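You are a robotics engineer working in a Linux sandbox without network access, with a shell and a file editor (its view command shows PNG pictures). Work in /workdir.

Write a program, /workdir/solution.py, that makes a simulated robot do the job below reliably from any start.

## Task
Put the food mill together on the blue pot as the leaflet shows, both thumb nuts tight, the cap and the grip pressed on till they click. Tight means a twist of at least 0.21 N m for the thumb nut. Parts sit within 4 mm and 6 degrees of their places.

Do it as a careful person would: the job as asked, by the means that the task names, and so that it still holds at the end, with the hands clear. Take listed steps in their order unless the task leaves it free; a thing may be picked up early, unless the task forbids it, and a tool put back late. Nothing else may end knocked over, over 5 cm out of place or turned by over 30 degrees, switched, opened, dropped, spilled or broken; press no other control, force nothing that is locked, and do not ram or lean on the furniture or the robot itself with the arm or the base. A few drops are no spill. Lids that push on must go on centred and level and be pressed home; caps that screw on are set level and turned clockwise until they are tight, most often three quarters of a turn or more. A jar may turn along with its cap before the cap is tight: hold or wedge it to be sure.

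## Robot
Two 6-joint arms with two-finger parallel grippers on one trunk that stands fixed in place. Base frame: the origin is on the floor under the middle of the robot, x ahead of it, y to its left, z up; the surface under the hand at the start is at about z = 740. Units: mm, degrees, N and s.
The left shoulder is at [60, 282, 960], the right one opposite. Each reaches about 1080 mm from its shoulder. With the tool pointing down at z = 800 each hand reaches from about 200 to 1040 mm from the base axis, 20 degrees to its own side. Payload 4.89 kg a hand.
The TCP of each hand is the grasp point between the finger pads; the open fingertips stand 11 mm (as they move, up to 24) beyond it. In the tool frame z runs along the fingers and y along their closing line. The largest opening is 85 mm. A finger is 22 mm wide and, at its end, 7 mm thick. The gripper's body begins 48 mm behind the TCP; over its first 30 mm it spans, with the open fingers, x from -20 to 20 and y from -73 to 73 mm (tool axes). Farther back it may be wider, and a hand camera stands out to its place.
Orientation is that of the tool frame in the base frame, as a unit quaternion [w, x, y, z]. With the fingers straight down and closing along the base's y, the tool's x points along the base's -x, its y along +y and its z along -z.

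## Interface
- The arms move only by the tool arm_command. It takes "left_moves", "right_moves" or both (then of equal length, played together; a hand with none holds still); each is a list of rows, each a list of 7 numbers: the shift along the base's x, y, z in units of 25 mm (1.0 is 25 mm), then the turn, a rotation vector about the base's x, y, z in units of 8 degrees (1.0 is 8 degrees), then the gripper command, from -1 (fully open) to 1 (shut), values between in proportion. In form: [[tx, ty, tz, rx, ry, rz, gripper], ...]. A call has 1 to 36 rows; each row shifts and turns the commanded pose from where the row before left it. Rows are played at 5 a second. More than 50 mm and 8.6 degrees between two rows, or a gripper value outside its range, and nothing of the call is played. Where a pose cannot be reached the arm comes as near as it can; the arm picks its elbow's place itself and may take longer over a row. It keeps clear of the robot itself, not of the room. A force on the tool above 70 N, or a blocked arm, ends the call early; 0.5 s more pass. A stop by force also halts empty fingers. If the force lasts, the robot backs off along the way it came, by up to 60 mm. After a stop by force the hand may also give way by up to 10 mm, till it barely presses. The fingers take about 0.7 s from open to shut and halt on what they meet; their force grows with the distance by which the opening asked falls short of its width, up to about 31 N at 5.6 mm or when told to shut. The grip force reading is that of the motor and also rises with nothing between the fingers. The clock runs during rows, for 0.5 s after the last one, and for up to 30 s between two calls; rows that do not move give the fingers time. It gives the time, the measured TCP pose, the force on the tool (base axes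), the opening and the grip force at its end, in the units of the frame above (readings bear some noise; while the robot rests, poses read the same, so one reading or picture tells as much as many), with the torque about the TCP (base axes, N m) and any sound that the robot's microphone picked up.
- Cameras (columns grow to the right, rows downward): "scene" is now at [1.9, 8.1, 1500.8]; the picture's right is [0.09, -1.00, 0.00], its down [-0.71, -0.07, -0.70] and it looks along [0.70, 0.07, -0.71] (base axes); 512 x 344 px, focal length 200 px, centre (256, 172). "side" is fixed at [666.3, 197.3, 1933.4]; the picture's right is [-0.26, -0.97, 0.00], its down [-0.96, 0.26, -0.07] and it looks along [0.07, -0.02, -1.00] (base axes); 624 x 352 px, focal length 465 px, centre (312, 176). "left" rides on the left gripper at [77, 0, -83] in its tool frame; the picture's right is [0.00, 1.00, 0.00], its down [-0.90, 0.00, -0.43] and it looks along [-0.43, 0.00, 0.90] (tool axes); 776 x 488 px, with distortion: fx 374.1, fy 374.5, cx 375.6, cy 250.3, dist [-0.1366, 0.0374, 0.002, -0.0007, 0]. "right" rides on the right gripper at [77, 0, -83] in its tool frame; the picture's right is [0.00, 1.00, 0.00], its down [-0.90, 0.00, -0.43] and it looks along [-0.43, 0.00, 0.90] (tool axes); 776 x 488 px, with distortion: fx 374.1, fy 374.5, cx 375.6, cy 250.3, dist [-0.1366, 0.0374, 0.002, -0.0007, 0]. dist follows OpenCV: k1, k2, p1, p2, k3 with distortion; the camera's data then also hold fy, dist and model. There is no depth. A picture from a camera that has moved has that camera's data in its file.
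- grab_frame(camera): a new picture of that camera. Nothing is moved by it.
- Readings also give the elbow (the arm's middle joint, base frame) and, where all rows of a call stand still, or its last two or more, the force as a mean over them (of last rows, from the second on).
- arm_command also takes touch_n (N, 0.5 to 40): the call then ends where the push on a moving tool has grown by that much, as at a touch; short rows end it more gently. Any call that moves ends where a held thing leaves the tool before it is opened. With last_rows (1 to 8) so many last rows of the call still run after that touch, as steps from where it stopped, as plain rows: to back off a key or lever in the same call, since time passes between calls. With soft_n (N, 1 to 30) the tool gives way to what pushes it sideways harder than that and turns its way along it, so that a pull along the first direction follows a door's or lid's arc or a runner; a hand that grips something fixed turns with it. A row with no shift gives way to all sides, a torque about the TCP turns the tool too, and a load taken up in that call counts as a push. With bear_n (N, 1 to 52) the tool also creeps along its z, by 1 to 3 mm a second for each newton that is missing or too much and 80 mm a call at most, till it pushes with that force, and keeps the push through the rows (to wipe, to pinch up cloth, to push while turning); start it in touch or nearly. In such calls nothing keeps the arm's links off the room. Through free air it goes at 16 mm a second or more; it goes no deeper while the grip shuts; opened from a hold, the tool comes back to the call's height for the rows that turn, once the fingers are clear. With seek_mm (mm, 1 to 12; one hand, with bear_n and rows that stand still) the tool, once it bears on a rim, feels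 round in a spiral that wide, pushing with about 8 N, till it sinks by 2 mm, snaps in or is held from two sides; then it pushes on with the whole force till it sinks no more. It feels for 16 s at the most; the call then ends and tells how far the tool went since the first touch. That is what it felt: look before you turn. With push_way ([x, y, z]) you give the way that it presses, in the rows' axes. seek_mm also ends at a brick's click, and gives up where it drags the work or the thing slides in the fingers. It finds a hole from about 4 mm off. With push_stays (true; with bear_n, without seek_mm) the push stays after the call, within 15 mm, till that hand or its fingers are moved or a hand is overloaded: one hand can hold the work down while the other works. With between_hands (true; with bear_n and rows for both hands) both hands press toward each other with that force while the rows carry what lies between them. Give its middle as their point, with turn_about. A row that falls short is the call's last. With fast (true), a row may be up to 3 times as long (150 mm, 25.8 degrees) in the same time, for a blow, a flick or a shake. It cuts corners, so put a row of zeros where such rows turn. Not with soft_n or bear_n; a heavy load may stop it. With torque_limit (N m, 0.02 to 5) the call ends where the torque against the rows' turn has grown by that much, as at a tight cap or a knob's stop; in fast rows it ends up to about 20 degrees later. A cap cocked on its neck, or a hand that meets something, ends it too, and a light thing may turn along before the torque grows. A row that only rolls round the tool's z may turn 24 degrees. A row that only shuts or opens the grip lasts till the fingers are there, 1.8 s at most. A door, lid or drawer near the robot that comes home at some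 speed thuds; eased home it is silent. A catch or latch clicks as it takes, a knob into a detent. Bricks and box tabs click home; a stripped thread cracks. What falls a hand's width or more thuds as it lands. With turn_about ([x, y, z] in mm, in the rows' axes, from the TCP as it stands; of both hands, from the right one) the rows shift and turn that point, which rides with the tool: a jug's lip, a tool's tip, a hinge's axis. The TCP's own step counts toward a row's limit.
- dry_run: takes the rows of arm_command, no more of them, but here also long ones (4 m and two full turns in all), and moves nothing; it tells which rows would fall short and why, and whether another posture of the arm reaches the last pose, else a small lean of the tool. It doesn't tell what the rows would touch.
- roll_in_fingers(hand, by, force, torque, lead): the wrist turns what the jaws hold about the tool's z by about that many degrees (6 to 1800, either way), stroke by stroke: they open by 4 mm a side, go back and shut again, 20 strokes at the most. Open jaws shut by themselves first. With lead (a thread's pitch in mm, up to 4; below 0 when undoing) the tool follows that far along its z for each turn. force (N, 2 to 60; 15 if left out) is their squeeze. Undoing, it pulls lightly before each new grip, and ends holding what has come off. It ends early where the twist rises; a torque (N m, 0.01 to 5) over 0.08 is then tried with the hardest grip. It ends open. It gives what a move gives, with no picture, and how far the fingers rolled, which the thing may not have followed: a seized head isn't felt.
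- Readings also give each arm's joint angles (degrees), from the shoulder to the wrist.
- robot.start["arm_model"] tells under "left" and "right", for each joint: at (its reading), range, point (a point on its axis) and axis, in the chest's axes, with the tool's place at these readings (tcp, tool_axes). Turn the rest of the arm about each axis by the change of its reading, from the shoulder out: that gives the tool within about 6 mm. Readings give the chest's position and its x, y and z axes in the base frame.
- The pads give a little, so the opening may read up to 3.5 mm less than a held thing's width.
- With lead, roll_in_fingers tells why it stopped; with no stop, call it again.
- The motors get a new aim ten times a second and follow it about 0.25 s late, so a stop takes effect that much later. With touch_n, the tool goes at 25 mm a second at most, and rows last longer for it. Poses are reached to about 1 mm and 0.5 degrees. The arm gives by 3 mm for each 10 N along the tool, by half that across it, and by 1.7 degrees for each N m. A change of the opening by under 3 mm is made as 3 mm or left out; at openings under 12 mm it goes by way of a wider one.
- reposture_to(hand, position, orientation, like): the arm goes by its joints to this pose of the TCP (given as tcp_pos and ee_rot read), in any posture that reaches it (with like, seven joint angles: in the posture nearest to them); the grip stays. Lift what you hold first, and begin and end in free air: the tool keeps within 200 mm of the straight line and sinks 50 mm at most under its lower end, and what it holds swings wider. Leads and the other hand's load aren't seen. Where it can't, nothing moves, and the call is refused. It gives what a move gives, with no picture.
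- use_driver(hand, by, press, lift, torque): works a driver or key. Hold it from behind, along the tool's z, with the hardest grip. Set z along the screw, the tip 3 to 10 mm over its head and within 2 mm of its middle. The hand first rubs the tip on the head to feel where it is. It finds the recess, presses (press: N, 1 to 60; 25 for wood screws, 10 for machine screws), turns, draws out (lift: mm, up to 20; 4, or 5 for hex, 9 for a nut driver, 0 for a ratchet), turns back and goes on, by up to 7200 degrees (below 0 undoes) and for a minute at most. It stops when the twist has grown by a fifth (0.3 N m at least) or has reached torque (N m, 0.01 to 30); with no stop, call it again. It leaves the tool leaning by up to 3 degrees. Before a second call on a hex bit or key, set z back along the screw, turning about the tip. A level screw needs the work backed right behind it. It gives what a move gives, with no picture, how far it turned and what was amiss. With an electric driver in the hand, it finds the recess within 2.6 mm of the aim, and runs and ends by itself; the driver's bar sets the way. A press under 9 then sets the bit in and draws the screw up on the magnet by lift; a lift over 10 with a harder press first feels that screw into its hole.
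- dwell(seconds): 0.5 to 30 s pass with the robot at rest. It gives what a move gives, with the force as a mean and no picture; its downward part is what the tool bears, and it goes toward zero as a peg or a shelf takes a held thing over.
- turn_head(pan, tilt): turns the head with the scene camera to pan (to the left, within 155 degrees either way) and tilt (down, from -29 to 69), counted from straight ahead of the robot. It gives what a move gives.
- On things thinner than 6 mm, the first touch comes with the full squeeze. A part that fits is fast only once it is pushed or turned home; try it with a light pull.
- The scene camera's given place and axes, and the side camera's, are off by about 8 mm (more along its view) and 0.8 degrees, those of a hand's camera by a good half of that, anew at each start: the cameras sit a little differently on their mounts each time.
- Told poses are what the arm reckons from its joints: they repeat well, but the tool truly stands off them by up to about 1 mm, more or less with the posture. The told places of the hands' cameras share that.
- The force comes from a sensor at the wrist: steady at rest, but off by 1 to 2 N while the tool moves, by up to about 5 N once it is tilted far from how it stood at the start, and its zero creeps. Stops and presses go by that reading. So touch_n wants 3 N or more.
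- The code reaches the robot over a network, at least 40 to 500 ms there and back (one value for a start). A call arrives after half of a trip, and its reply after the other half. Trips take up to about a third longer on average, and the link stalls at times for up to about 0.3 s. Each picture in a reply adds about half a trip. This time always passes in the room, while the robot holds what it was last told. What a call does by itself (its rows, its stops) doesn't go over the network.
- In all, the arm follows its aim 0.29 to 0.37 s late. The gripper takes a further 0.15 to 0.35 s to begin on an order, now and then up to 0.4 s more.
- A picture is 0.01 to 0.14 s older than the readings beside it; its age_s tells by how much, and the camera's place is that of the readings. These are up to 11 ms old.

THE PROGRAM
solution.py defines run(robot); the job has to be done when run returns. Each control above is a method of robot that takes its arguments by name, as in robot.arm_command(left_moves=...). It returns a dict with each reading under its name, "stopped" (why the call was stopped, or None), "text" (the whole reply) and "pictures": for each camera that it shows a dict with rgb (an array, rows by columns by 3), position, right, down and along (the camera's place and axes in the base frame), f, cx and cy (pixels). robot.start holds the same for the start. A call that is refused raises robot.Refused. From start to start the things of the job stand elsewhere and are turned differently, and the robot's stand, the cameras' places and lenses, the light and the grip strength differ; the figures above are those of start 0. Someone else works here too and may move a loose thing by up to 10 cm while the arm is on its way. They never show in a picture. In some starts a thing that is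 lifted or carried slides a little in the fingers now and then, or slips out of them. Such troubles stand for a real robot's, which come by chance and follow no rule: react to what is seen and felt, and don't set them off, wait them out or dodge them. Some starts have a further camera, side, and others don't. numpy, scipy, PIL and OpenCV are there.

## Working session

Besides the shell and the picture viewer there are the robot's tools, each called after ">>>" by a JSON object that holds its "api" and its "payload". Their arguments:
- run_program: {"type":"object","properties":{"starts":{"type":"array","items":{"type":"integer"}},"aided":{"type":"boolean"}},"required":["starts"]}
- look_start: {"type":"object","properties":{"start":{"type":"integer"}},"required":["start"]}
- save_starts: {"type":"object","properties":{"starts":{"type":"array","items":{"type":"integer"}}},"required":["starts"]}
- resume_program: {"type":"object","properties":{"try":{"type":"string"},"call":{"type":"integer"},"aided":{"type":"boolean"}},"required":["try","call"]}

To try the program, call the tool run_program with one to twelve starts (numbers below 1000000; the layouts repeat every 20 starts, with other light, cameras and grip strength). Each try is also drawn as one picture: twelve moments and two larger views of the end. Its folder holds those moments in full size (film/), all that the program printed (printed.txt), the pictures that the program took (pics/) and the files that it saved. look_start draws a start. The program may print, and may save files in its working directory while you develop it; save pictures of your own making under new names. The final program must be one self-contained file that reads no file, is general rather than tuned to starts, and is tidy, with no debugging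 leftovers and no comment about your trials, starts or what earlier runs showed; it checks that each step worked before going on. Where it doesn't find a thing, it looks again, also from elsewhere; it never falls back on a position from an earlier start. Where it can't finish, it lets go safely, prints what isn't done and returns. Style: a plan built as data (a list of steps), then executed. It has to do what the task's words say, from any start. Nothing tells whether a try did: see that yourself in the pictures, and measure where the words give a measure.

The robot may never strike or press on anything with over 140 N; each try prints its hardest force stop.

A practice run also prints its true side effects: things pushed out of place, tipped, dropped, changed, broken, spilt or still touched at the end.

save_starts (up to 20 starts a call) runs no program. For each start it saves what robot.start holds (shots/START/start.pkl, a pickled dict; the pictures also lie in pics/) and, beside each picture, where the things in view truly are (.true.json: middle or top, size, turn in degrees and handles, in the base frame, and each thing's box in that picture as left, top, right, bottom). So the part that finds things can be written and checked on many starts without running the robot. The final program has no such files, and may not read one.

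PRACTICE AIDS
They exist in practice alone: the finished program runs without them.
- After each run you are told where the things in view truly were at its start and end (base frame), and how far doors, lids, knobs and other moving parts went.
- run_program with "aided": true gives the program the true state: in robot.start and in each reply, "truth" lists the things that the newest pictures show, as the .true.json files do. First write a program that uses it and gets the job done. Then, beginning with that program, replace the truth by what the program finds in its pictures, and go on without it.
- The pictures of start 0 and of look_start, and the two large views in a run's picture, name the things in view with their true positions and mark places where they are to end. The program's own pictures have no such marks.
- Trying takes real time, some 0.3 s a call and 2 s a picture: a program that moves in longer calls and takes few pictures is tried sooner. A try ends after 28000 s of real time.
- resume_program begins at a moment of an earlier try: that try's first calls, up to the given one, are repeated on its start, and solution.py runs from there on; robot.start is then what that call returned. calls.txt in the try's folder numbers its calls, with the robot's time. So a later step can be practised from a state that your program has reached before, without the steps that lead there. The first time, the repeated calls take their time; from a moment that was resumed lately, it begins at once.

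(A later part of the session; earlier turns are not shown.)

```bash
cd /workdir; cat src/30_fit.py
```

```text
# ----------------------------------------------------------------------------------------------
# Fitting shapes to the edges in pictures
# ----------------------------------------------------------------------------------------------

def picture_pose(picture):
    pose = shift(*picture["position"])
    axes = np.array([picture["right"], picture["down"], picture["along"]], float).T
    pose[:3, :3] = Rotation.from_matrix(axes).as_matrix()
    return pose


def edge_field(image):
    """The relative contrast at each pixel as a complex number, whose angle is twice the direction
    across the edge, so that a step from dark to light and one from light to dark are alike."""
    slope = cv2.Sobel(image, -1, 1, 0) + 1j * cv2.Sobel(image, -1, 0, 1)
    return (slope ** 2).sum(-1) / (8 * (cv2.blur(image.mean(-1), (5, 5)) + 30)) ** 2


class View:
    """A picture from a hand's camera, with the pose of the tool and its opening at the time."""

    def __init__(self, picture, hand, width):
        self.hand, self.width = hand, width
        self.tool = picture_pose(picture) @ inv(TOLD_MOUNT)
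        self.image = cv2.GaussianBlur(picture["rgb"].astype(np.float32), (0, 0), 0.7)
        self.focal = np.array([picture["f"], picture.get("fy", picture["f"])])
        self.centre = np.array([picture["cx"], picture["cy"]])
        self.lens = picture.get("dist", np.zeros(5))
        self.open = np.ones(self.image.shape[:2], np.uint8)
        for solid in hand_solids(width):
            hull = cv2.convexHull(self.pixels(apply(self.tool, solid.surface(10))).astype(np.int32))
            cv2.fillConvexPoly(self.open, hull, 0)
        self.open = cv2.erode(self.open, np.ones((7, 7), np.uint8), borderValue=0)
        self.fresh = np.ones_like(self.open)        # 0 on the edges that known things account for

    @property
    def pose(self):
        return self.tool @ self.hand.mount

    @property
    def eye(self):
        return self.pose[:3, 3]

    def pixels(self, points):
        local = apply(inv(self.pose), points)
        depth = np.maximum(local[..., 2], 1.0)
        x, y = np.clip(local[..., 0] / depth, -2, 2), np.clip(local[..., 1] / depth, -2, 2)
        k1, k2, p1, p2, k3 = self.lens
        r2 = x * x + y * y
        scale = 1 + r2 * (k1 + r2 * (k2 + r2 * k3))
        bent = np.stack([x * scale + 2 * p1 * x * y + p2 * (r2 + 2 * x * x),
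                         y * scale + 2 * p2 * x * y + p1 * (r2 + 2 * y * y)], -1)
        return bent * self.focal + self.centre

    def framed(self, pixels):
        return np.all((pixels > 3) & (pixels < np.array(self.image.shape[1::-1]) - 4), -1)

    def unhidden(self, pixels):
        """Which pixels lie in the picture and beside the hand?"""
        return self.sample(self.open, pixels, cv2.INTER_NEAREST) > 0

    def unexplained(self, pixels):
        return self.sample(self.fresh, pixels, cv2.INTER_NEAREST) > 0

    def without(self, things):
        """The same view, in which the edges of these things tell nothing about any other."""
        view = copy.copy(self)
        view.fresh = self.fresh.copy()
        for thing in things:
            trace = Trace(thing.solids, thing.pose, self, thing.screens(things, thing.pose))
            for column, row in np.rint(trace.project(thing.pose)[0]).astype(int):
                cv2.circle(view.fresh, (column, row), 3, 0, -1)
        view.ridges = self.ridges * view.fresh
        return view

    def colours(self, pixels):
        return self.sample(self.image, pixels, cv2.INTER_CUBIC)

    def ridges(self):
        """The picture's edges, thinned and evened out, as complex numbers (see `edge_field`)."""
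        edges = edge_field(self.image)
        edges /= cv2.dilate(np.abs(edges), np.ones((5, 5))) + 0.04 ** 2
        return np.pad(ndimage.gaussian_filter(edges[1:-1, 1:-1], 0.8), 1)

    def shades(self, points):
        red, green, blue = np.moveaxis(np.log(self.colours(self.pixels(points)).clip(0) + 8), -1, 0)
        return np.stack([red - green, blue - green, green], -1)

    def tints(self, points):
        """The shades at points against the wood's, which is the warmest colour around."""
        way = self.pose[:3, 2]
        around = np.mgrid[-200:201:10, -200:201:10, 0:1].reshape(3, -1).T
        around = around + self.eye + way * (TABLE - self.eye[2]) / way[2]
        shades = self.shades(around[self.unhidden(self.pixels(around))])
        warmth = shades[:, 0] - shades[:, 1]
        return self.shades(points) - np.median(shades[warmth >= np.percentile(warmth, 60)], 0)

    @staticmethod
    def sample(image, pixels, method):
        grid = np.asarray(pixels if pixels.ndim == 3 else pixels[None], np.float32)
        values = cv2.remap(image, grid, None, method, borderMode=cv2.BORDER_REPLICATE)
        return values if pixels.ndim == 3 else values[0]


def edges_seen(solids, pose, eye, step):
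    """The points, tangents and weights of a shape's edges that show from an eye, in its frame."""
    curves = []
    for solid in solids:
        if solid.drawn:
            points, tangents, weights = solid.edges(apply(inv(pose @ solid.at), eye), step)
            curves.append((apply(solid.at, points), tangents @ solid.at[:3, :3].T, weights))
    points, tangents, weights = stack(curves)
    keep = weights > 0
    keep[keep] = ~blocked(solids, pose, apply(pose, points[keep]), eye)
    return points[keep], tangents[keep], weights[keep]


class Trace:
    """The visible edge points of a shape in one view. `screens` are what else may hide them."""

    def __init__(self, solids, pose, view, screens=()):
        middle = apply(pose, surface(solids[:1], 50).mean(0))
        step = 3.0 * np.linalg.norm(view.eye - middle) / view.focal[0]
        points, tangents, weights = edges_seen(solids, pose, view.eye, step)
        pixels = view.pixels(apply(pose, points))
        keep = view.framed(pixels) & view.unexplained(pixels)
        for others, place in screens:
            keep[keep] = ~blocked(others, place, apply(pose, points[keep]), view.eye)
        self.view = view
        self.points, self.tangents, self.weights = points[keep], tangents[keep], weights[keep]

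    def project(self, pose):
        """The edge points' pixels and the directions across the edges there."""
        points = apply(pose, self.points)
        pixels = self.view.pixels(points)
        along = unit(self.view.pixels(points + 0.1 * self.tangents @ pose[:3, :3].T) - pixels)
        return pixels, along[:, ::-1] * [1, -1]

    def score(self, poses):
        """For each of many poses near the first one: the weight of the points that lie along edges."""
        some = np.s_[::1 + len(self.points) // 250]
        across = self.project(poses[0])[1][some] @ [1, -1j]
        points = self.points[some] @ poses[:, :3, :3].transpose(0, 2, 1) + poses[:, None, :3, 3]
        column, row = np.moveaxis(np.rint(self.view.pixels(points)).astype(int), -1, 0)
        height, width = self.view.ridges.shape
        edges = self.view.ridges[row.clip(0, height - 1), column.clip(0, width - 1)]
        return (edges @ (self.weights[some] * across ** 2)).real * some.step

    def match(self, pose, reach):
        """For each point: how far across the picture's edge lies, in pixels, and how clear it is."""
        pixels, across = self.project(pose)
        if not len(pixels):
            return np.zeros(0), np.zeros(0), across
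        taps = np.arange(-reach - 1.5, reach + 1.6, 0.5)
        strip = self.view.colours(pixels[:, None] + taps[None, :, None] * across[:, None])
        level = strip.mean((1, 2))[:, None] + 30.0
        slope = np.linalg.norm(strip[:, 2:] - strip[:, :-2], axis=2) / level
        left, middle, right = slope[:, :-2], slope[:, 1:-1], slope[:, 2:]
        peak = (middle >= left) & (middle > right)
        merit = peak * np.sqrt(middle) * np.exp(-0.5 * (taps[2:-2] / reach) ** 2)
        best = np.arange(len(pixels)), merit.argmax(1)
        bend = np.minimum(left[best] - 2 * middle[best] + right[best], -1e-6)
        miss = taps[2:-2][best[1]] + 0.25 * (left[best] - right[best]) / bend
        clear = np.clip((middle[best] - 0.02) / 0.10, 0, 1) * peak[best]
        return np.where(peak[best], miss, 0.0), clear, across

    def equations(self, pose, reach):
        """Weighted rows of the fit: the pull of a shift of each point, and what it misses."""
        miss, clear, across = self.match(pose, reach)
        points = apply(pose, self.points)
        pixels = self.view.pixels(points)
        pull = np.stack([((self.view.pixels(points + 0.1 * axis) - pixels) * across).sum(1) / 0.1
                         for axis in np.eye(3)], 1)
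        weight = np.sqrt(self.weights * clear) / (1 + (miss / (0.3 * reach)) ** 2)
        return points, pull * weight[:, None], miss * weight

    def support(self, pose, within=1.2):
        """The weight of the points that lie on an edge of the picture, and that of all."""
        miss, clear, _ = self.match(pose, 2.0)
        return np.array([(self.weights * clear * (np.abs(miss) < within)).sum(), self.weights.sum()])


def traces_of(solids, pose, views, screens):
    return [Trace(solids, pose, view, [(hand_solids(view.width), view.tool), *screens])
            for view in views]


def levers(points, pull, pivot, axes=np.eye(3)):
    """How the misses answer a shift along `axes` and a turn about them at `pivot`."""
    return np.c_[pull @ axes, np.radians(np.cross(points - pivot, pull)) @ axes]


def search(traces, pose, slack, about):
    """Tries many steps from a pose, in units of the slack, and closes in on the best."""
    dice, total = np.random.default_rng(0), sum(trace.weights.sum() for trace in traces) + 5.0
    best = np.zeros((1, 6))
    for spread in (1.0, 0.3, 0.1, 0.05):
        strides = dice.normal(size=(900, 6)) * np.where(dice.random((900, 6)) < 0.15, 1.0, spread)
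        steps = np.vstack([best, np.repeat(best, 900 // len(best), 0) + strides * (slack > 0)])
        moves = np.tile(np.eye(4), (len(steps), 1, 1))
        moves[:, :3, 3] = (steps * slack)[:, :3]
        moves[:, :3, :3] = Rotation.from_rotvec((steps * slack)[:, 3:], degrees=True).as_matrix()
        poses = about @ moves @ inv(about) @ pose
        order = np.argsort(0.004 * (steps ** 2).sum(1) - sum(trace.score(poses) for trace in traces) / total)
        best = steps[order[:12]]
    return poses[order[0]], best[0]


def fit(solids, pose, views, slack, screens=(), about=None):
    """Pulls a shape onto its edges. `slack` is how far it may be off along and about the axes of
    the frame `about`. Returns the pose and the share of its edges that the pictures bear out."""
    about = shift(*pose[:3, 3]) if about is None else about
    axes, pivot, slack = about[:3, :3], about[:3, 3], np.asarray(slack, float)
    pose, moved = search(traces_of(solids, pose, views, screens), pose, slack, about)
    traces = traces_of(solids, pose, views, screens)
    for reach in (3, 3, 2, 2, 1.5, 1.5):
        rows = [trace.equations(pose, reach) for trace in traces]
        lever = np.vstack([levers(points, pull, pivot, axes) for points, pull, _ in rows]) * slack
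        miss = np.concatenate([row[2] for row in rows])
        step = np.linalg.solve(lever.T @ lever + np.eye(6), lever.T @ miss - moved)
        moved = moved + step
        pose = about @ shift(*(step * slack)[:3]) @ turn(*(step * slack)[3:]) @ inv(about) @ pose
    good, total = sum(trace.support(pose) for trace in traces)
    return pose, good / (total + 5.0)


def seat_camera(hand, views):
    """A first calibration, from the outline of the open fingers: they are dark in every view."""
    brightest = np.max([view.image[..., 0] for view in views], 0)
    dark = brightest < 0.55 * np.median(brightest)
    outside = ndimage.distance_transform_edt(~dark) - ndimage.distance_transform_edt(dark)
    outline = apply(views[0].tool, surface(pad_outline(4), 1.0))

    def misses(step):
        hand.mount = TOLD_MOUNT @ shift(*step)
        return ndimage.map_coordinates(outside, views[0].pixels(outline).T[::-1], order=1, mode="nearest")

    step = np.zeros(3)
    for scale in (8.0, 3.0, 1.5):
        step = least_squares(misses, step, loss="cauchy", f_scale=scale).x
    hand.mount = TOLD_MOUNT @ shift(*step)


def calibrate(hands, views, things, reaches):
    """Finds how the cameras truly sit on the hands, from the fingers and from things that stand
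    on the table. The things' places are refined along with that."""
    slack = np.array([(5, 5, 7, 0.5, 0.5, 0.5)] * len(hands) + [(5, 5, 0, 0, 0, 5)] * len(things))
    for reach in reaches:
        traces = [(None, Trace(pad_outline(30), view.tool, view)) for view in views]
        for thing in things:
            screens = thing.screens(things, thing.pose)
            traces += [(thing, trace) for trace in traces_of(thing.solids, thing.pose, views, screens)]
        for _ in range(3):
            normal, target = np.eye(slack.size), np.zeros(slack.size)
            target[:6 * len(hands)] = np.ravel([offset(hand.mount, TOLD_MOUNT) / slack[0] for hand in hands])
            for thing, trace in traces:
                view = trace.view
                points, pull, miss = trace.equations(thing.pose if thing else view.tool, reach)
                lever = np.zeros((len(points), *slack.shape))
                lever[:, hands.index(view.hand)] = -levers(points, pull, view.eye, view.tool[:3, :3])
                if thing:
                    lever[:, len(hands) + things.index(thing)] = levers(points, pull, thing.pose[:3, 3])
                lever = (lever * slack).reshape(len(points), slack.size)
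                share = 1 / max(1, len(points) / 150) if thing else len(hands) / len(views)
                normal += share * lever.T @ lever
                target += share * lever.T @ miss
            steps = np.linalg.solve(normal, target).reshape(-1, 6) * slack
            for hand, step in zip(hands, steps):
                hand.mount = nudged(hand.mount, step)
            for thing, step in zip(things, steps[len(hands):]):
                thing.pose = nudged(thing.pose, step)
```

```bash
cd /workdir; cat src/40_find.py src/50_hand.py
```

```text
# ----------------------------------------------------------------------------------------------
# Finding things on the table
# ----------------------------------------------------------------------------------------------

RESTS = {       # how a thing can lie, the likeliest way first: how far it leans, and to which of its sides
    "sweeper": [(0, 0), (115.3, 7), (19.2, 202)], "spring": [(0, 0), (90, 0)], "collar": [(0, 0), (90, 0)],
    "bar": [(0, 0), (90, 90), (177.2, 0)], "nut": [(0, 0), (180, 0), (90, 0), (44.5, 0)],
    "crank": [(0, 0), (90, 87), (90, -87), (165.6, 180)], "cap": [(0, 0), (90, 0), (146, 0), (180, 0)],
    "grip": [(83.7, 0), (0, 0), (180, 0)],
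}
SYMMETRY = {"pot": 180, "bar": 180, "bowl": 360, "sweeper": 360, "crank": 360}
STEEL, RED = (-0.21, 0.35, 0.1), (0.66, 0.26, -0.78)
TINTS = {       # against the table's wood: the logarithms of red / green, blue / green and green
    "crank": RED, "cap": RED, "nut": (-0.21, 0.37, -0.7), "grip": (0.1, -0.12, -0.18),
    "collar": (-0.2, 0.34, 0.38), "spring": (-0.16, 0.32, -0.27), "bowl": (-0.18, 0.33, -0.34),
}
ON_TABLE = (6, 6, 0, 0, 0, 6)       # the slack of a thing that is known to rest on the table
SURE = 0.3                          # the merit from which a thing counts as found
UNMOVED = {"bar": 0.62, "crank": 0.55}      # long parts still match in part when moved along themselves


class Thing:
    """A thing in the room. Its pose is None at first; while it is `lost`, that is where it last was."""

    def __init__(self, name):
        self.name, self.kind = name, name.split()[-1]
        self.solids = SHAPES[self.kind]
        self.cloud = surface(self.solids, 5.0)
        self.size = np.linalg.norm(self.cloud, axis=1).max()
        self.span = np.ptp(self.cloud, axis=0)[:2].min()
        self.middle = (self.cloud.min(0) + self.cloud.max(0)) / 2
        tilts = [turn(y=angle) @ turn(z=-side) for angle, side in RESTS.get(self.kind, [(0, 0)])]
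        self.rests = [raised(tilt, TABLE - self.foot(tilt)) for tilt in tilts]
        self.pose, self.lost = None, True
        self.berth = None       # where it was last taken from the table
        self.searches = 0       # how often it has been lost
        self.false_alarms = 0   # how often it seemed gone, and was found in the same place

    def foot(self, pose):
        """The height of the thing's lowest point at a pose."""
        return apply(pose, self.cloud)[:, 2].min()

    def on_table(self):
        """Does it lie on the table in one of its usual ways?"""
        usual = max(rest[2, :3] @ self.pose[2, :3] for rest in self.rests) > 0.99
        return usual and self.foot(self.pose) < TABLE + 3

    def yaws(self, rest, step):
        """The turns about the vertical that make a difference to the thing as it rests."""
        return np.arange(0, 360 if 10 < lean(rest) < 170 else SYMMETRY.get(self.kind, 1), step)

    def guesses(self, seen):
        """All ways in which the thing might rest on the table, if it was seen at about this pose."""
        nearest = max(self.rests, key=lambda rest: rest[2, :3] @ seen[2, :3])
        middle, bearing = apply(seen, self.middle), heading(seen @ inv(nearest))
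        turned = [turn(z=bearing + yaw) @ rest for rest in self.rests for yaw in self.yaws(rest, 30)]
        return [shift(*(middle - apply(pose, self.middle))[:2]) @ pose for pose in turned]

    def tumbles(self, seen):
        """Attitudes that the thing may have after a fall: any if it is round, else near the one seen."""
        dice = np.random.default_rng(self.searches)
        if self.kind in SYMMETRY:
            spread = np.linspace(0.1, 1, 700)[:, None] * 3000 / self.size
            poses = [turn(*step) @ seen for step in dice.normal(size=(700, 3)) * spread]
        else:
            lowest = -1 if max(map(lean, self.rests)) > 170 else 0
            poses = [turn(z=137.5 * k) @ turn(y=math.degrees(math.acos(height)))
                     for k, height in enumerate(np.linspace(1, lowest, 200))]
        return [shift(*-apply(pose, self.middle)) @ pose for pose in poses]

    def others(self, things):
        return [other for other in things if other is not self and other.pose is not None]

    def screens(self, things, pose):
        """What of the other things might hide this one at a pose."""
        return [(other.solids, other.pose) for other in self.others(things)
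                if apart(other.pose, pose) < self.size + 2.5 * other.size]

    def outline(self, pose):
        """Some points of the edges that show from straight above, and their tangents."""
        points, tangents, weights = edges_seen(self.solids, pose, np.array([1.0, 2.0, 5e3]), 3.0)
        pick = np.unique(np.searchsorted(weights.cumsum(), np.arange(0.5, 100) / 100 * weights.sum()))
        return apply(pose, points[pick]), tangents[pick] @ pose[:3, :3].T

    def tint(self, pose, views, screens):
        """The colour that the views show where the thing would be, well inside its outline."""
        tints = []
        for view in views:
            points = apply(pose, self.cloud[::1 + len(self.cloud) // 300])
            for solids, place in [(self.solids, pose), *screens]:
                points = points[~blocked(solids, place, points, view.eye)]
            if len(points) > 10:
                points = 0.75 * points + 0.25 * points.mean(0)
                seen = view.unhidden(view.pixels(points))
                tints += [np.median(view.tints(points[seen]), 0)] if seen.sum() > 10 else []
        return np.median(tints, 0) if tints else np.ones(3)

    def sighting(self, pose, views, things, slack=ON_TABLE, by_colour=0.15):
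        """Fits the thing from a guess. Returns how well it matches there, and the pose."""
        screens = self.screens(things, pose)
        pose, support = fit(self.solids, pose, views, slack, screens)
        tint = np.array(TINTS.get(self.kind, STEEL))
        miss = (self.tint(pose, views, screens) - tint) / ([0.06, 0.06, 0.3] + 0.25 * np.abs(tint))
        return support * math.exp(-0.5 * by_colour * miss @ miss), pose

    def fits_in(self, pose, things):
        """Could the thing lie so, borne by the table or by other things and not cutting into them?"""
        others = np.vstack([apply(other.pose, other.cloud) for other in self.others(things) if not other.lost])
        height, gap = self.foot(pose) - TABLE, cKDTree(others).query(apply(pose, self.cloud))[0].min()
        return height > -4 and min(height, gap) < 5 and sunk(self.solids, pose, others) < 3

    def make_out(self, guess, reach, views, things):
        """The best sighting within reach of a guess: in one of the thing's usual rests if that is
        convincing, else in any attitude."""
        sightings = [self.sighting(pose, views, things) for pose in self.guesses(guess) if vacant(self, pose, things)]
        if all(merit < 0.65 for merit, _ in sightings):
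            middle, reach = apply(guess, self.middle)[:2], reach + self.size
            chart = Chart(views, middle - reach, middle + reach, max(2.0, self.size / 25))
            for pose in chart.matches_aloft(self, guess, 30):
                merit, pose = self.sighting(pose, views, things, (4, 4, 5, 8, 8, 8))
                sightings.append((merit - 0.08, pose))
        sightings.sort(key=lambda sighting: -sighting[0])
        return next((sighting for sighting in sightings if self.fits_in(sighting[1], things)), (0.0, guess))


class Chart:
    """The edges that views show over a patch of the table, laid out on one level after another."""

    def __init__(self, views, low, high, cell):
        self.views, self.cell = views, cell
        axes = [np.arange(a, b, cell) for a, b in zip(low, high)]
        self.grid = np.stack(np.meshgrid(*axes, [TABLE], indexing="ij"), -1)[:, :, 0]
        self.layers = {}

    def layer(self, level):
        if level not in self.layers:
            total, count = 0.0, 0.5
            for view in self.views:
                pixels = view.pixels(self.grid + [0, 0, 2 * self.cell * level])
                edge = edge_field(view.colours(pixels))
                seen = ndimage.binary_erosion(view.unhidden(pixels)) & view.unexplained(pixels)
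                total, count = total + seen * edge / (np.abs(edge) + 0.06 ** 2), count + seen
            self.layers[level] = ndimage.gaussian_filter(total / count, 0.7).astype(np.complex64)
        return self.layers[level]

    def score(self, points, tangents):
        """For each cell: how well an outline, shifted there, lies along edges."""
        total = np.zeros(self.grid.shape[:2], np.float32)
        cells = np.round((points - [0, 0, TABLE]) / self.cell / [1, 1, 2]).astype(int)
        for (i, j, level), (x, y, _) in zip(cells, tangents):
            here = np.s_[max(-i, 0):-i if i > 0 else None, max(-j, 0):-j if j > 0 else None]
            there = np.s_[max(i, 0):i if i < 0 else None, max(j, 0):j if j < 0 else None]
            total[here] -= (self.layer(level)[there] * complex(y, -x) ** 2).real
        return total / len(cells)

    def matches(self, thing, rest, things, count):
        """The free places at which the thing's outline from above lies best along edges."""
        points, tangents = thing.outline(rest)
        turns = [turn(z=yaw) for yaw in thing.yaws(rest, math.degrees(2.5 * self.cell / thing.size))]
        best, which = np.full(self.grid.shape[:2], -1.0), 0
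        for k, turned in enumerate(turns):
            score = self.score(apply(turned, points), apply(turned, tangents))
            best, which = np.maximum(best, score), np.where(score > best, k, which)
        peaks = np.argwhere(best == ndimage.maximum_filter(best, 5 + int(thing.size / self.cell)))
        places = (shift(*self.grid[peak][:2]) @ turns[which[peak]] @ rest
                  for peak in sorted(map(tuple, peaks), key=lambda peak: -best[peak]))
        return itertools.islice((pose for pose in places if vacant(thing, pose, things)), count)

    def matches_aloft(self, thing, seen, count):
        """The same for a thing that may lie on others, at any height and in any attitude."""
        rated = []
        for pose in thing.tumbles(seen):
            pose = raised(pose, TABLE - thing.foot(pose))
            points, tangents = thing.outline(pose)
            heights = np.arange(0, 150, 2 * self.cell)
            scores = np.array([self.score(points + [0, 0, height], tangents) for height in heights])
            level, *cell = np.unravel_index(scores.argmax(), scores.shape)
            rated.append((scores.max(), shift(*self.grid[tuple(cell)][:2], heights[level]) @ pose))
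        return [pose for _, pose in sorted(rated, key=lambda pair: -pair[0])[:count]]

    def sightings(self, wanted, things, every_rest, by_colour):
        """The merits and poses of the matches with the wanted things, the surest first."""
        sightings = [(*thing.sighting(pose, self.views, things, by_colour=by_colour), thing)
                     for thing in wanted for rest in thing.rests[:None if every_rest else 1]
                     for pose in self.matches(thing, rest, things, 8)]
        return sorted(sightings, key=lambda sighting: -sighting[0])

    def find(self, wanted, things, every_rest=False):
        """Gives each wanted thing the pose that matches best."""
        for merit, pose, thing in self.sightings(wanted, things, every_rest, by_colour=1.0):
            if merit > SURE and thing.lost and vacant(thing, pose, things):
                thing.pose, thing.lost = pose, False

    def bare(self):
        """The cells in which some view shows wood."""
        return np.any([view.unhidden(view.pixels(self.grid))
                       & (np.abs(view.tints(self.grid)) < [0.09, 0.15, 0.5]).all(-1)
                       for view in self.views], 0)

    def table_sides(self, inset):
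        """Lines (a, b, c), set in from the table's edges; a x + b y + c is below 0 inside of them."""
        labels, _ = ndimage.label(ndimage.binary_opening(self.bare, iterations=2))
        top = labels == np.bincount(labels[labels > 0]).argmax()
        return ConvexHull(self.grid[top][:, :2]).equations + [0, 0, inset]

    def find_leaflet(self, leaflet):
        """The leaflet's stand is where no view shows wood, with wood before it and at its sides."""
        around = np.mgrid[-40:41, -40:41, 0:1].reshape(3, 81, 81).transpose(1, 2, 0) * self.cell
        best = 0.6
        for yaw in range(0, 360, 3):
            x, y, _ = apply(turn(z=-yaw), around).transpose(2, 0, 1)
            under = (np.abs(x) < 210) & (y > 0) & (y < 100)
            beside = (np.abs(x) < 250) & (y > -25) & (y < 100) & ~under
            kernel = beside / beside.sum() - under / under.sum()
            score = cv2.filter2D(self.bare.astype(np.float32), -1, kernel, borderType=cv2.BORDER_CONSTANT)
            if score.max() > best:
                best = score.max()
                leaflet.pose = shift(*self.grid.reshape(-1, 3)[score.argmax()]) @ turn(z=yaw)
                leaflet.lost = False


def vacant(thing, pose, things):
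    """Does no other thing stand on the spot where the thing would have its middle?"""
    middle = apply(pose, thing.middle)
    points = np.vstack([(0, 0, 0), *[apply(other.pose, other.cloud) for other in thing.others(things)
                                     if not other.lost]])
    return np.linalg.norm((points - middle)[points[:, 2] < middle[2] + 45, :2], axis=1).min() > 6


# ----------------------------------------------------------------------------------------------
# The arms
# ----------------------------------------------------------------------------------------------

DOWN = turn(y=180)
OPENINGS = (0.0, 8.8, 19.2, 29.2, 42.4, 64.4, OPEN)
GRIPPER_ORDERS = (1.0, 0.8, 0.55, 0.3, 0.0, -0.5, -1.0)
STRETCH = 806.0         # how far a wrist is taken from its shoulder at the most


class Setback(Exception):
    """Something did not go as planned."""


def tool_at(x, y, z, yaw=0.0):
    """The tool pointing down; with no yaw its camera is on the robot's side."""
    return shift(x, y, z) @ turn(z=yaw) @ DOWN


def between(start, end, pace, pivot=np.eye(4), long_way=False):
    """Poses from one to another, in steps that fit a row. The frame `pivot`, given in the tool's,
    goes straight, and as much of the turn as can be is made about the vertical."""
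    a, b = start @ pivot, end @ pivot
    _, _, z, w = Rotation.from_matrix(b[:3, :3] @ a[:3, :3].T).as_quat()
    spin = wrap(2 * math.degrees(math.atan2(z, w)))
    spin -= math.copysign(360, spin) * long_way
    rest = offset(a, turn(z=-spin) @ b)[3:]
    way = b[:3, 3] - a[:3, 3]
    angle = math.hypot(spin, np.linalg.norm(rest))
    length = np.linalg.norm(way) + math.radians(angle) * np.linalg.norm(pivot[:3, 3])
    count = max(1, math.ceil(max(length / pace, angle / 8)))
    return [nudged(nudged(a, np.r_[way, rest] * k / count), np.r_[0, 0, 0, 0, 0, spin * k / count])
            @ inv(pivot) for k in range(1, count + 1)]


def thinned(poses, pace):
    """As few of the poses after the first as keep the steps within a row."""
    rows = [poses[0]]
    for pose, following in zip(poses[1:], poses[2:]):
        step = offset(rows[-1], following)
        if np.linalg.norm(step[:3]) > pace or np.linalg.norm(step[3:]) > 8:
            rows.append(pose)
    return [*rows[1:], poses[-1]]


def legs(pace, *corners):
    return [pose for start, end in zip(corners, corners[1:]) if np.abs(offset(start, end)).max() > 0.1
            for pose in between(start, end, pace)]


class Hand:
    """One arm: its readings, the pose that it was last told (`aim`), its camera and its load."""

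    def __init__(self, robot, name):
        self.robot, self.name = robot, name
        self.side = 1 if name == "left" else -1
        self.base = np.array([60.0, 420.0 * self.side, 960.0])
        self.home = tool_at(470, 620 * self.side, 1100)
        self.mount = TOLD_MOUNT
        self.load, self.hold = None, np.eye(4)      # the thing held, and its pose in the tool's frame
        self.heard = ""
        self.snags = []     # poses at which a grasp came to nothing
        self.read(robot.start)
        self.aim, self.opening = self.pose, OPEN

    def read(self, reply):
        w, x, y, z = reply[self.name + "_ee_rot"]
        self.pose = shift(*reply[self.name + "_tcp_pos"])
        self.pose[:3, :3] = Rotation.from_quat([x, y, z, w]).as_matrix()
        self.width = float(np.clip(reply[self.name + "_width"], 0, OPEN))
        self.stopped = reply.get("stopped") or ""
        self.heard += " ".join(line for line in reply.get("text", "").splitlines() if line.startswith("heard"))

    def wrist(self, tools):
        """For poses of the tool: the centres of the wrist's three joints, from the tool toward
        the forearm, and the angle of the last joint."""
        right, left, ahead, place = np.moveaxis(np.asarray(tools)[..., :3, :], -1, 0)
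        last = place - 242.1 * ahead
        x, y, _ = np.moveaxis(last - self.base, -1, 0)
        bearing = np.arctan2(y, x) + self.side * np.arcsin(134.2 / np.maximum(np.hypot(x, y), 135.0))
        across = np.stack([-np.sin(bearing), np.cos(bearing), 0 * bearing], -1)
        link = unit(np.cross(ahead, across))
        roll = np.degrees(np.arctan2((link * left).sum(-1), -(link * right).sum(-1)))
        middle = last - 100.0 * link
        return (last, middle, middle + 134.2 * self.side * across), roll

    def stretch(self, tools):
        return np.linalg.norm(self.wrist(tools)[0][2] - self.base, axis=-1)

    def spare(self, tools, standing=False):
        """By about how many mm the arm could go on at these poses; below 0 if it can't take them.
        The tool is kept well off the axis of the wrist's first joint, where the wrist would flip."""
        (_, middle, first), roll = self.wrist(tools)
        stretch = np.linalg.norm(first - self.base, axis=-1)
        bend = np.degrees(np.arccos(np.abs((unit(first - middle) * np.asarray(tools)[..., :3, 2]).sum(-1))))
        return np.min([STRETCH - stretch, stretch - 250 - 60 * standing, 10 * (165 - np.abs(roll)),
                       10 * (bend - 34 - 7 * standing)], 0)

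    def drawn_in(self, tools):
        """The poses, each shifted toward the shoulder as far as the arm's length demands."""
        tools = np.array(tools)
        for _ in range(3):
            arm = self.wrist(tools)[0][2] - self.base
            beyond = np.maximum(np.linalg.norm(arm, axis=-1) - STRETCH + 1, 0)
            tools[..., :2, 3] -= beyond[..., None] * unit(arm[..., :2])
        return tools

    def balls(self, tools, carried):
        """For each pose: the balls `carried`, given in the tool's frame, and those of the arm."""
        tools = np.asarray(tools)
        joints, _ = self.wrist(tools)
        forearm = [joints[2] + share * (self.base - joints[2]) for share in (0.1, 0.2, 0.3, 0.4)]
        centres = np.einsum("nij,kj->nki", tools[:, :3, :3], carried[:, :3]) + tools[:, None, :3, 3]
        centres = np.concatenate([centres, np.stack([*joints, *forearm], 1)], 1)
        return centres, np.r_[carried[:, 3], [62.0] * 3, [50.0] * 4]

    def play(self, poses, opening=None, **options):
        """Runs through the poses, a row each. Tells whether a touch that was asked for ended that."""
        self.opening = self.opening if opening is None else opening
        order = float(np.interp(self.opening, OPENINGS, GRIPPER_ORDERS))
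        for first in range(0, len(poses), 36):
            path, before = [self.aim, *poses[first:first + 36]], self.pose
            rows = [[*map(float, offset(a, b) / [25, 25, 25, 8, 8, 8]), order]
                    for a, b in zip(path, path[1:])]
            self.read(self.robot.arm_command(**{self.name + "_moves": rows}, **options))
            cut_short = self.stopped or "bear_n" in options
            self.aim = nudged(self.aim, offset(before, self.pose)) if cut_short else path[-1]
            if self.load is not None and (self.width < 1.0 or "left the tool" in self.stopped):
                load, self.load = self.load, None
                load.pose, load.lost = self.pose @ self.hold, True
                load.pose = raised(load.pose, TABLE - load.foot(load.pose))
                raise Setback(f"the {load.name} slipped out of the fingers")
            if self.stopped and not options:
                raise Setback(self.stopped)
            if self.stopped:
                return True
            if np.linalg.norm(offset(self.pose, self.aim)[:3]) > 12:
                self.aim = self.pose
                raise Setback(f"the {self.name} arm falls short")
        return False

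    def move(self, goal, pace=40.0, **options):
        return self.play(between(self.aim, goal, pace), **options)

    def feel_to(self, goal, near=10.0):
        """Moves toward a pose until the tool meets something, slowly for the last `near` mm."""
        way = offset(goal, self.aim)
        length = np.linalg.norm(way[:3])
        if length > near + 2 and self.move(nudged(goal, way * near / length), pace=5, touch_n=5):
            return True
        return self.move(goal, pace=1.5, touch_n=4)

    def set_fingers(self, opening):
        self.play([self.aim] * 3, opening)

    def look(self):
        """A picture. Later moves count from the pose that it was taken at."""
        view = View(self.robot.grab_frame(camera=self.name)["pictures"][self.name], self, self.width)
        self.aim = view.tool
        return view
```

```bash
cd /workdir; cat src/60_plan.py
```

```text
# ----------------------------------------------------------------------------------------------
# Planning grasps, ways through the air and stops on the table
# ----------------------------------------------------------------------------------------------

class Pinch(NamedTuple):
    """Where a part can be held: on both sides of a line along the z of the frame `at`."""
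    low: float
    high: float
    width: float
    round: bool = True      # if not, the fingers have to close along that frame's y
    floor: float = -1e3     # the height in that frame that the fingers have to stay above
    at: np.ndarray = np.eye(4)


def by_faces(half, height):
    """A pinch on a part's top and bottom."""
    return Pinch(-half, half, height, round=False, at=shift(z=height / 2) @ turn(x=90) @ turn(y=90))


PINCHES = {
    "disc": [Pinch(8, 20, 12, floor=5.5)], "sweeper": [Pinch(62, 89, 10)], "spring": [Pinch(17, 28, 19, floor=16)],
    "collar": [Pinch(0, 11, 28)], "bar": [Pinch(0, 10, 24, round=False)], "nut": [Pinch(6, 16, 30)],
    "crank": [Pinch(0, 16, 24, round=False), Pinch(12, 36, 8, floor=12, at=shift(70))],
    "cap": [Pinch(2, 15, 22)], "grip": [Pinch(30, 40, 31)],
}
MAKESHIFTS = {      # further pinches, for a part that has fallen awkwardly
    "spring": [Pinch(0, 28, 19), by_faces(8, 28)], "collar": [by_faces(10, 11.3)], "bar": [by_faces(10, 16)],
    "nut": [by_faces(7, 17)], "crank": [by_faces(10, 16), Pinch(0, 9, 17, round=False, at=shift(42))],
    "cap": [by_faces(4, 19)], "grip": [Pinch(2, 26, 24), by_faces(4, 46)],
}
SQUARE = Pinch(94, 106, 6.7, round=False, floor=95)     # of the sweeper, above the bar
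RIMS = {        # a wall's radius and height where it is held, its slope, and the bearings clear of handles
    "bowl": (93.6, 70, 20, [quarter + a for quarter in range(0, 360, 90) for a in (28, 45, 62)]),
    "pot": (88, 72, 0, [half + a for half in (0, 180) for a in range(45, 136, 15)]),
}
TILTS = (0, 15, -15, 25, -25, 35, -35, 45, -45)
MARGIN = 4.0            # the least gap between a hand or its load and anything else
CLEARANCE = 22.0        # the gap that they keep on their way, where there is room for it
HOVER = shift(z=-70)    # where the tool looks from, and comes from, when it takes or leaves a thing


class Grasp(NamedTuple):
    tool: np.ndarray    # in the thing's frame
    width: float
    tilt: float
    play: float = 20.0  # by how much wider the fingers are opened for it
    margin: float = MARGIN

    @property
    def opening(self):
        return self.width + self.play


class Carry(NamedTuple):
    hand: Hand
    grasp: Grasp
    goal: np.ndarray


def fingertips(pinch, tool, floors):
    """Where the fingertips best cover a pinch and stay above some planes, as a shift from `tool`."""
    places = np.mgrid[-10:11, 0:1, -12:21].reshape(3, -1).T
    line = apply(inv(tool), [(0, 0, z) for z in np.linspace(pinch.low, pinch.high, 12)])
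    inside = np.minimum(11 - np.abs(line[:, 0] - places[:, :1]), places[:, 2:] - line[:, 2])
    cover = np.clip(inside / 4, 0, 1).mean(1) * (pinch.high - pinch.low)
    corners = [(10 * x, (pinch.width / 2 + 10) * y, 0) for x in SIDES for y in SIDES]
    cover *= (apply(tool, places[:, None] + corners) @ floors[:, :3].T + floors[:, 3] >= 0).all((1, 2))
    best = np.argmax(cover - 0.05 * np.linalg.norm(places, axis=1))
    return places[best] if cover[best] > 2.5 else None


def pinch_grasps(thing, pinch, pose, goal, tilts, slant=0.2):
    """The grasps at a pinch whose closing line rises by no more than `slant` at either pose."""
    now, then = pose @ pinch.at, goal @ pinch.at
    up, up_then = now[2, :3], then[2, :3]
    floors = np.array([(*up, now[2, 3] - thing.foot(pose) - 1.9), (0, 0, 1, -pinch.floor),
                       (*up_then, then[2, 3] - thing.foot(goal) - 1.9)])
    leaning = up if 10 < lean(now) < 170 else up_then
    yaws = math.degrees(math.atan2(leaning[1], leaning[0])) + np.arange(0, 360, 15) if pinch.round else (0, 180)
    body, knuckles = cKDTree(thing.cloud), hand_balls(pinch.width)[hand_balls(pinch.width)[:, 3] > 9]
    for yaw, tilt in itertools.product(yaws, tilts):
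        closing = turn(z=yaw)[:3, 1]
        if max(abs(closing @ up), abs(closing @ up_then)) > slant:
            continue
        tool = shift(z=(pinch.low + pinch.high) / 2)
        tool[:3, 1], tool[:3, 2] = closing, unit(closing * (closing @ up) - up)
        tool[:3, 0] = np.cross(closing, tool[:3, 2])
        tool = tool @ turn(y=tilt)
        tilt_then = lean(then @ tool @ DOWN)
        if tilt_then < 75 and (tips := fingertips(pinch, tool, floors)) is not None:
            tool = pinch.at @ tool @ shift(*tips) @ shift(z=-tip_reach(pinch.width))
            if (body.query(apply(tool, knuckles[:, :3]))[0] > knuckles[:, 3]).all():
                yield Grasp(tool, pinch.width, max(abs(tilt), tilt_then))


def grasps_of(thing, pose=np.eye(4), goal=np.eye(4), tilts=(0,), pinches=None):
    """The ways to hold a thing that lies as at `pose` and is to lie as at `goal`. The fingers
    close level, and the tool may tilt about their closing line."""
    if thing.kind in RIMS:
        radius, height, slope, bearings = RIMS[thing.kind]
        return [Grasp(turn(z=bearing - 90) @ shift(0, radius, height) @ turn(x=-slope) @ turn(z=flip)
                      @ DOWN @ shift(z=14 - tip_reach(4.0)), 4.0, 0)
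                for bearing in bearings for flip in (0, 180)]
    choices = (list(pinch_grasps(thing, pinch, pose, goal, tilts)) for pinch in pinches or PINCHES[thing.kind])
    return next(filter(None, choices), [])


def makeshift_grasps(thing):
    """Every hold on a thing as it lies, also with the hand askew and with little room to spare."""
    if thing.kind in RIMS:
        return grasps_of(thing)
    return [grasp._replace(play=play, margin=play / 8)
            for pinch in PINCHES[thing.kind] + MAKESHIFTS.get(thing.kind, []) for play in (16, 9)
            for grasp in pinch_grasps(thing, pinch, thing.pose, thing.pose, (*TILTS, 55, -55, 65, -65), slant=0.75)]


def righted(thing, grasp):
    """The thing on the table, as nearly upright as a hand with this grasp can hold it."""
    poses = [turn(x=roll) @ turn(y=pitch) for roll in range(-180, 180, 10) for pitch in range(-80, 81, 10)]
    pose = min((pose for pose in poses if lean(pose @ grasp.tool @ DOWN) < 66),
               key=lambda pose: lean(pose) + 2 * thing.size * abs(pose[2, 0]) * (thing.kind in ("bar", "crank")))
    balls = hand_balls(grasp.width + 20)
    lowest = (apply(pose @ grasp.tool, balls[:, :3])[:, 2] - balls[:, 3] - 2).min()
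    return raised(pose, TABLE - min(thing.foot(pose), lowest))


def load_balls(thing, hold):
    points = apply(hold, thing.cloud[::1 + len(thing.cloud) // 250])
    return np.c_[points, np.full(len(points), 2.0 + thing.size / 40)]


class Space:
    """The room that some things, each at a pose, leave to a hand."""

    def __init__(self, standing):
        points = np.vstack([(0, 0, 0), *[apply(pose, thing.cloud) for thing, pose in standing]])
        self.tree = cKDTree(points)
        bare = np.ones((500, 600), bool)
        bare[self.cells(points)] = False
        self.bare = 4.0 * ndimage.distance_transform_edt(bare)

    @staticmethod
    def cells(points):
        return tuple(np.moveaxis(np.clip((points[..., :2] + [0, 1000]) / 4, 0, [499, 599]).astype(int), -1, 0))

    def room(self, points):
        """How far, seen from above, the nearest of the points is from the things."""
        return self.bare[self.cells(points)].min(-1)

    def gaps(self, hand, tools, carried):
        """For each pose: how near hand, load and arm come to the things, and the wrist to the table."""
        centres, radii = hand.balls(tools, carried)
        gaps = self.tree.query(centres, distance_upper_bound=120)[0] - radii
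        heights = (centres[..., 2] - radii - TABLE)[:, radii > 9]
        return np.minimum(gaps.min(1), 4 * heights.min(1))

    def comfort(self, hand, tool, grasp):
        """A merit for a grasp at a pose, below 0 if the hand can't go there and leave again."""
        way = np.array([tool, *between(tool, tool @ HOVER, 18.0)])
        spare, way = hand.spare(way), hand.drawn_in(way)
        if min(*spare[:3], *hand.spare(way, standing=True)) < 0:
            return -1.0
        above = [raised(way[-1], height) for height in (30, 60, 90)]
        gap = self.gaps(hand, [*way, *above], hand_balls(grasp.opening)).min() - grasp.margin
        if gap < 0:
            return -1.0
        roll = abs(hand.wrist(tool)[1])
        snags = sum(np.abs(offset(snag, tool)).max() < 20 for snag in hand.snags)
        return 100 + 2 * min(gap, 15) + min(*spare, 25) - 0.8 * grasp.tilt - 0.15 * roll - 35 * snags

    def takes(self, pose, grasps, hands):
        """The hands and grasps with which a thing at a pose can be taken, each with its merit."""
        rated = [(self.comfort(hand, pose @ grasp.tool, grasp), hand, grasp) for hand in hands for grasp in grasps]
        return sorted((take for take in rated if take[0] > 0), key=lambda take: -take[0])

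    def over(self, hand, track, carried, margin):
        """The poses of a track, lifted till they clear the things, with ramps between; or None."""
        count = np.arange(len(track))
        heights, tried = track[:, 2, 3].copy(), np.zeros(len(track))
        while heights.max() < 1160:
            track[:, 2, 3] = heights = (heights - 24.0 * np.abs(count - count[:, None])).max(1)
            poses, tight = hand.drawn_in(track), heights != tried
            tight[tight] = self.gaps(hand, poses[tight], carried) < margin
            if not tight.any():
                return poses
            heights, tried = heights + 6.0 * tight, heights
        return None

    def way(self, hand, goal, clearance):
        """A clear path of the hand to a pose, or None. A load stays as low as the things allow."""
        load, pace, pivot = hand.load, 40.0, np.eye(4)
        bare = carried = hand_balls(hand.opening if load is None else round(hand.width))
        if load is not None:
            carried, pace, pivot = np.vstack([bare, load_balls(load, hand.hold)]), 25.0, hand.hold
        least = min(MARGIN, self.gaps(hand, [hand.aim, goal], bare).min() - 2)
        starts, ends = ((pose, hand.drawn_in(pose @ HOVER)) for pose in (hand.aim, goal))
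        for end, margin, start, long_way in itertools.product(ends, (clearance, MARGIN), starts, (False, True)):
            track = np.array([start, *between(start, end, 12.0, pivot, long_way)])
            if load is None:
                track[:, 2, 3] = max(start[2, 3], end[2, 3])
            else:
                track[:, 2, 3] += [TABLE + clearance - load.foot(tool @ hand.hold) for tool in track]
                track[[0, -1], 2, 3] = np.maximum(track[[0, -1], 2, 3], (start[2, 3], end[2, 3]))
            if (track := self.over(hand, track, carried, margin)) is not None:
                path = np.array([*legs(pace / 2, hand.aim, start, track[0]), *thinned(track, pace),
                                 *legs(pace / 2, track[-1], end, goal)])
                if hand.spare(path).min() > -6 and self.gaps(hand, path, bare).min() >= least:
                    return list(path)
        return None


class Router:
    """Finds the carries that bring a thing from the table to one of its seats, by way of free
    spots. `now` is the space around it, `later` the same with the mill where it is going to be."""

    def __init__(self, thing, hands, now, later, table, seats, height):
        self.thing, self.hands, self.now, self.later = thing, hands, now, later
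        self.rests = [rest for rest in thing.rests
                      if lean(rest) < lean(thing.pose) + 5 and not 10 < lean(rest) < 80]
        self.endings = list(self.ways_to_seat(np.array(seats), height))
        self.spots = self.free_spots(table)
        able = np.zeros(len(self.spots), bool)
        for _, carry in self.endings:
            able |= carry.hand.spare(self.spots @ carry.grasp.tool @ HOVER) > 10
        self.last_spots = self.spots[able & (self.spots[:, 2, 2] > 0.99)]
        off_centre = np.linalg.norm(self.spots[:, :2, 3] - [650, 100], axis=1)
        self.first_spots = self.spots[np.argsort(off_centre, kind="stable")][::7]

    def ways_to_seat(self, seats, height):
        """For each untilted grasp of the first hand: the best seat that it serves, with a merit."""
        hand = self.hands[0]
        for grasp in grasps_of(self.thing):
            tools = np.stack([shift(z=above) @ seats @ grasp.tool for above in (10, height)], 1)
            spare = hand.spare(tools).min(1)
            merit = np.minimum(spare, 25) - 0.2 * np.abs(hand.wrist(tools[:, 0])[1])
            for k in sorted(np.flatnonzero(spare > 0), key=lambda k: -merit[k]):
                if self.later.gaps(hand, tools[k], hand_balls(grasp.opening)).min() > MARGIN:
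                    yield merit[k], Carry(hand, grasp, seats[k])
                    break

    def free_spots(self, table):
        """Poses with the thing's feet inside the sides `table`, the roomy and near ones first."""
        thing, spots = self.thing, []
        places = np.mgrid[500:1000:25, -400:800:25].reshape(2, -1).T + thing.pose[:2, 3] % 25
        for rest, yaw in itertools.product(self.rests, range(0, 360, 30)):
            pose = turn(z=yaw) @ rest
            points = apply(pose, thing.cloud)
            feet, outline = points[points[:, 2] < TABLE + 4, :2], points[::1 + len(points) // 300, :2]
            inside = -(places @ table[:, :2].T + (feet @ table[:, :2].T).max(0) + table[:, 2]).max(1)
            room = self.later.room(places[:, None] + outline)
            cost = np.linalg.norm(places - thing.pose[:2, 3], axis=1) - 4 * room.clip(0, 60) - 2 * inside.clip(0, 60)
            spots += [(cost[k], shift(*places[k]) @ pose) for k in np.flatnonzero((room > 15) & (inside > 0))]
        return np.array([pose for _, pose in sorted(spots, key=lambda spot: spot[0])]).reshape(-1, 4, 4)

    def straight(self, pose):
        """The best single carry from a pose to a seat, or None."""
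        rated = [(comfort + merit, carry) for merit, carry in self.endings if lean(pose) < 10
                 if (comfort := self.later.comfort(carry.hand, pose @ carry.grasp.tool, carry.grasp)) > 0]
        return [max(rated, key=lambda option: option[0])[1]] if rated else None

    def stops(self, pose, spots):
        """Carries from a pose, one to each of the spots that can be served."""
        takes, able = [], []
        for rest in self.rests:
            alike = np.isclose(spots[:, 2], rest[2]).all(1)
            grasps = grasps_of(self.thing, pose, rest, TILTS) if alike.any() else []
            for _, hand, grasp in self.now.takes(pose, grasps, self.hands):
                takes.append((hand, grasp))
                able.append(alike & (hand.spare(spots @ grasp.tool) > 15))
        for spot, row in zip(spots, np.transpose(able)):
            for hand, grasp in itertools.islice(itertools.compress(takes, row), 6):
                if self.now.comfort(hand, spot @ grasp.tool, grasp) > 0:
                    yield Carry(hand, grasp, spot)
                    break

    def route(self, pose, stops):
        """The carries from a pose to a seat with so many stops, or None."""
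        if stops == 0:
            return self.straight(pose)
        spots = self.last_spots if stops == 1 else self.first_spots
        for carry in itertools.islice(self.stops(pose, spots), 60):
            if rest := self.route(carry.goal, stops - 1):
                return [carry, *rest]
        return None

    def shortest(self, least_stops=0):
        counts = range(least_stops, 3) if self.endings and self.thing.on_table() else ()
        return next(filter(None, (self.route(self.thing.pose, stops) for stops in counts)), None)

    def rescue(self):
        """A carry for a thing that no route starts from, to a free spot; or None."""
        thing, rated = self.thing, []
        for merit, hand, grasp in self.now.takes(thing.pose, makeshift_grasps(thing), self.hands):
            tool = thing.pose @ grasp.tool
            way = [apply(pose @ inv(grasp.tool), thing.cloud) for pose in between(tool, tool @ HOVER, 5.0)[5:]]
            if self.now.tree.query(np.vstack(way))[0].min() > 3:
                pose = righted(thing, grasp)
                rated.append((merit + grasp.play - lean(pose), hand, grasp, pose))
        spots = [spot for spot in self.first_spots if lean(spot) < 1]
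        spots.sort(key=lambda spot: -min(self.later.room(apply(spot, thing.cloud)), 50))
        for _, hand, grasp, pose in sorted(rated, key=lambda option: -option[0])[:12]:
            for spot in spots[:300]:
                goal = raised(spot, -spot[2, 3]) @ pose
                if self.now.comfort(hand, goal @ grasp.tool, grasp._replace(play=20, margin=MARGIN)) > 0:
                    return Carry(hand, grasp, goal)
        return None
```

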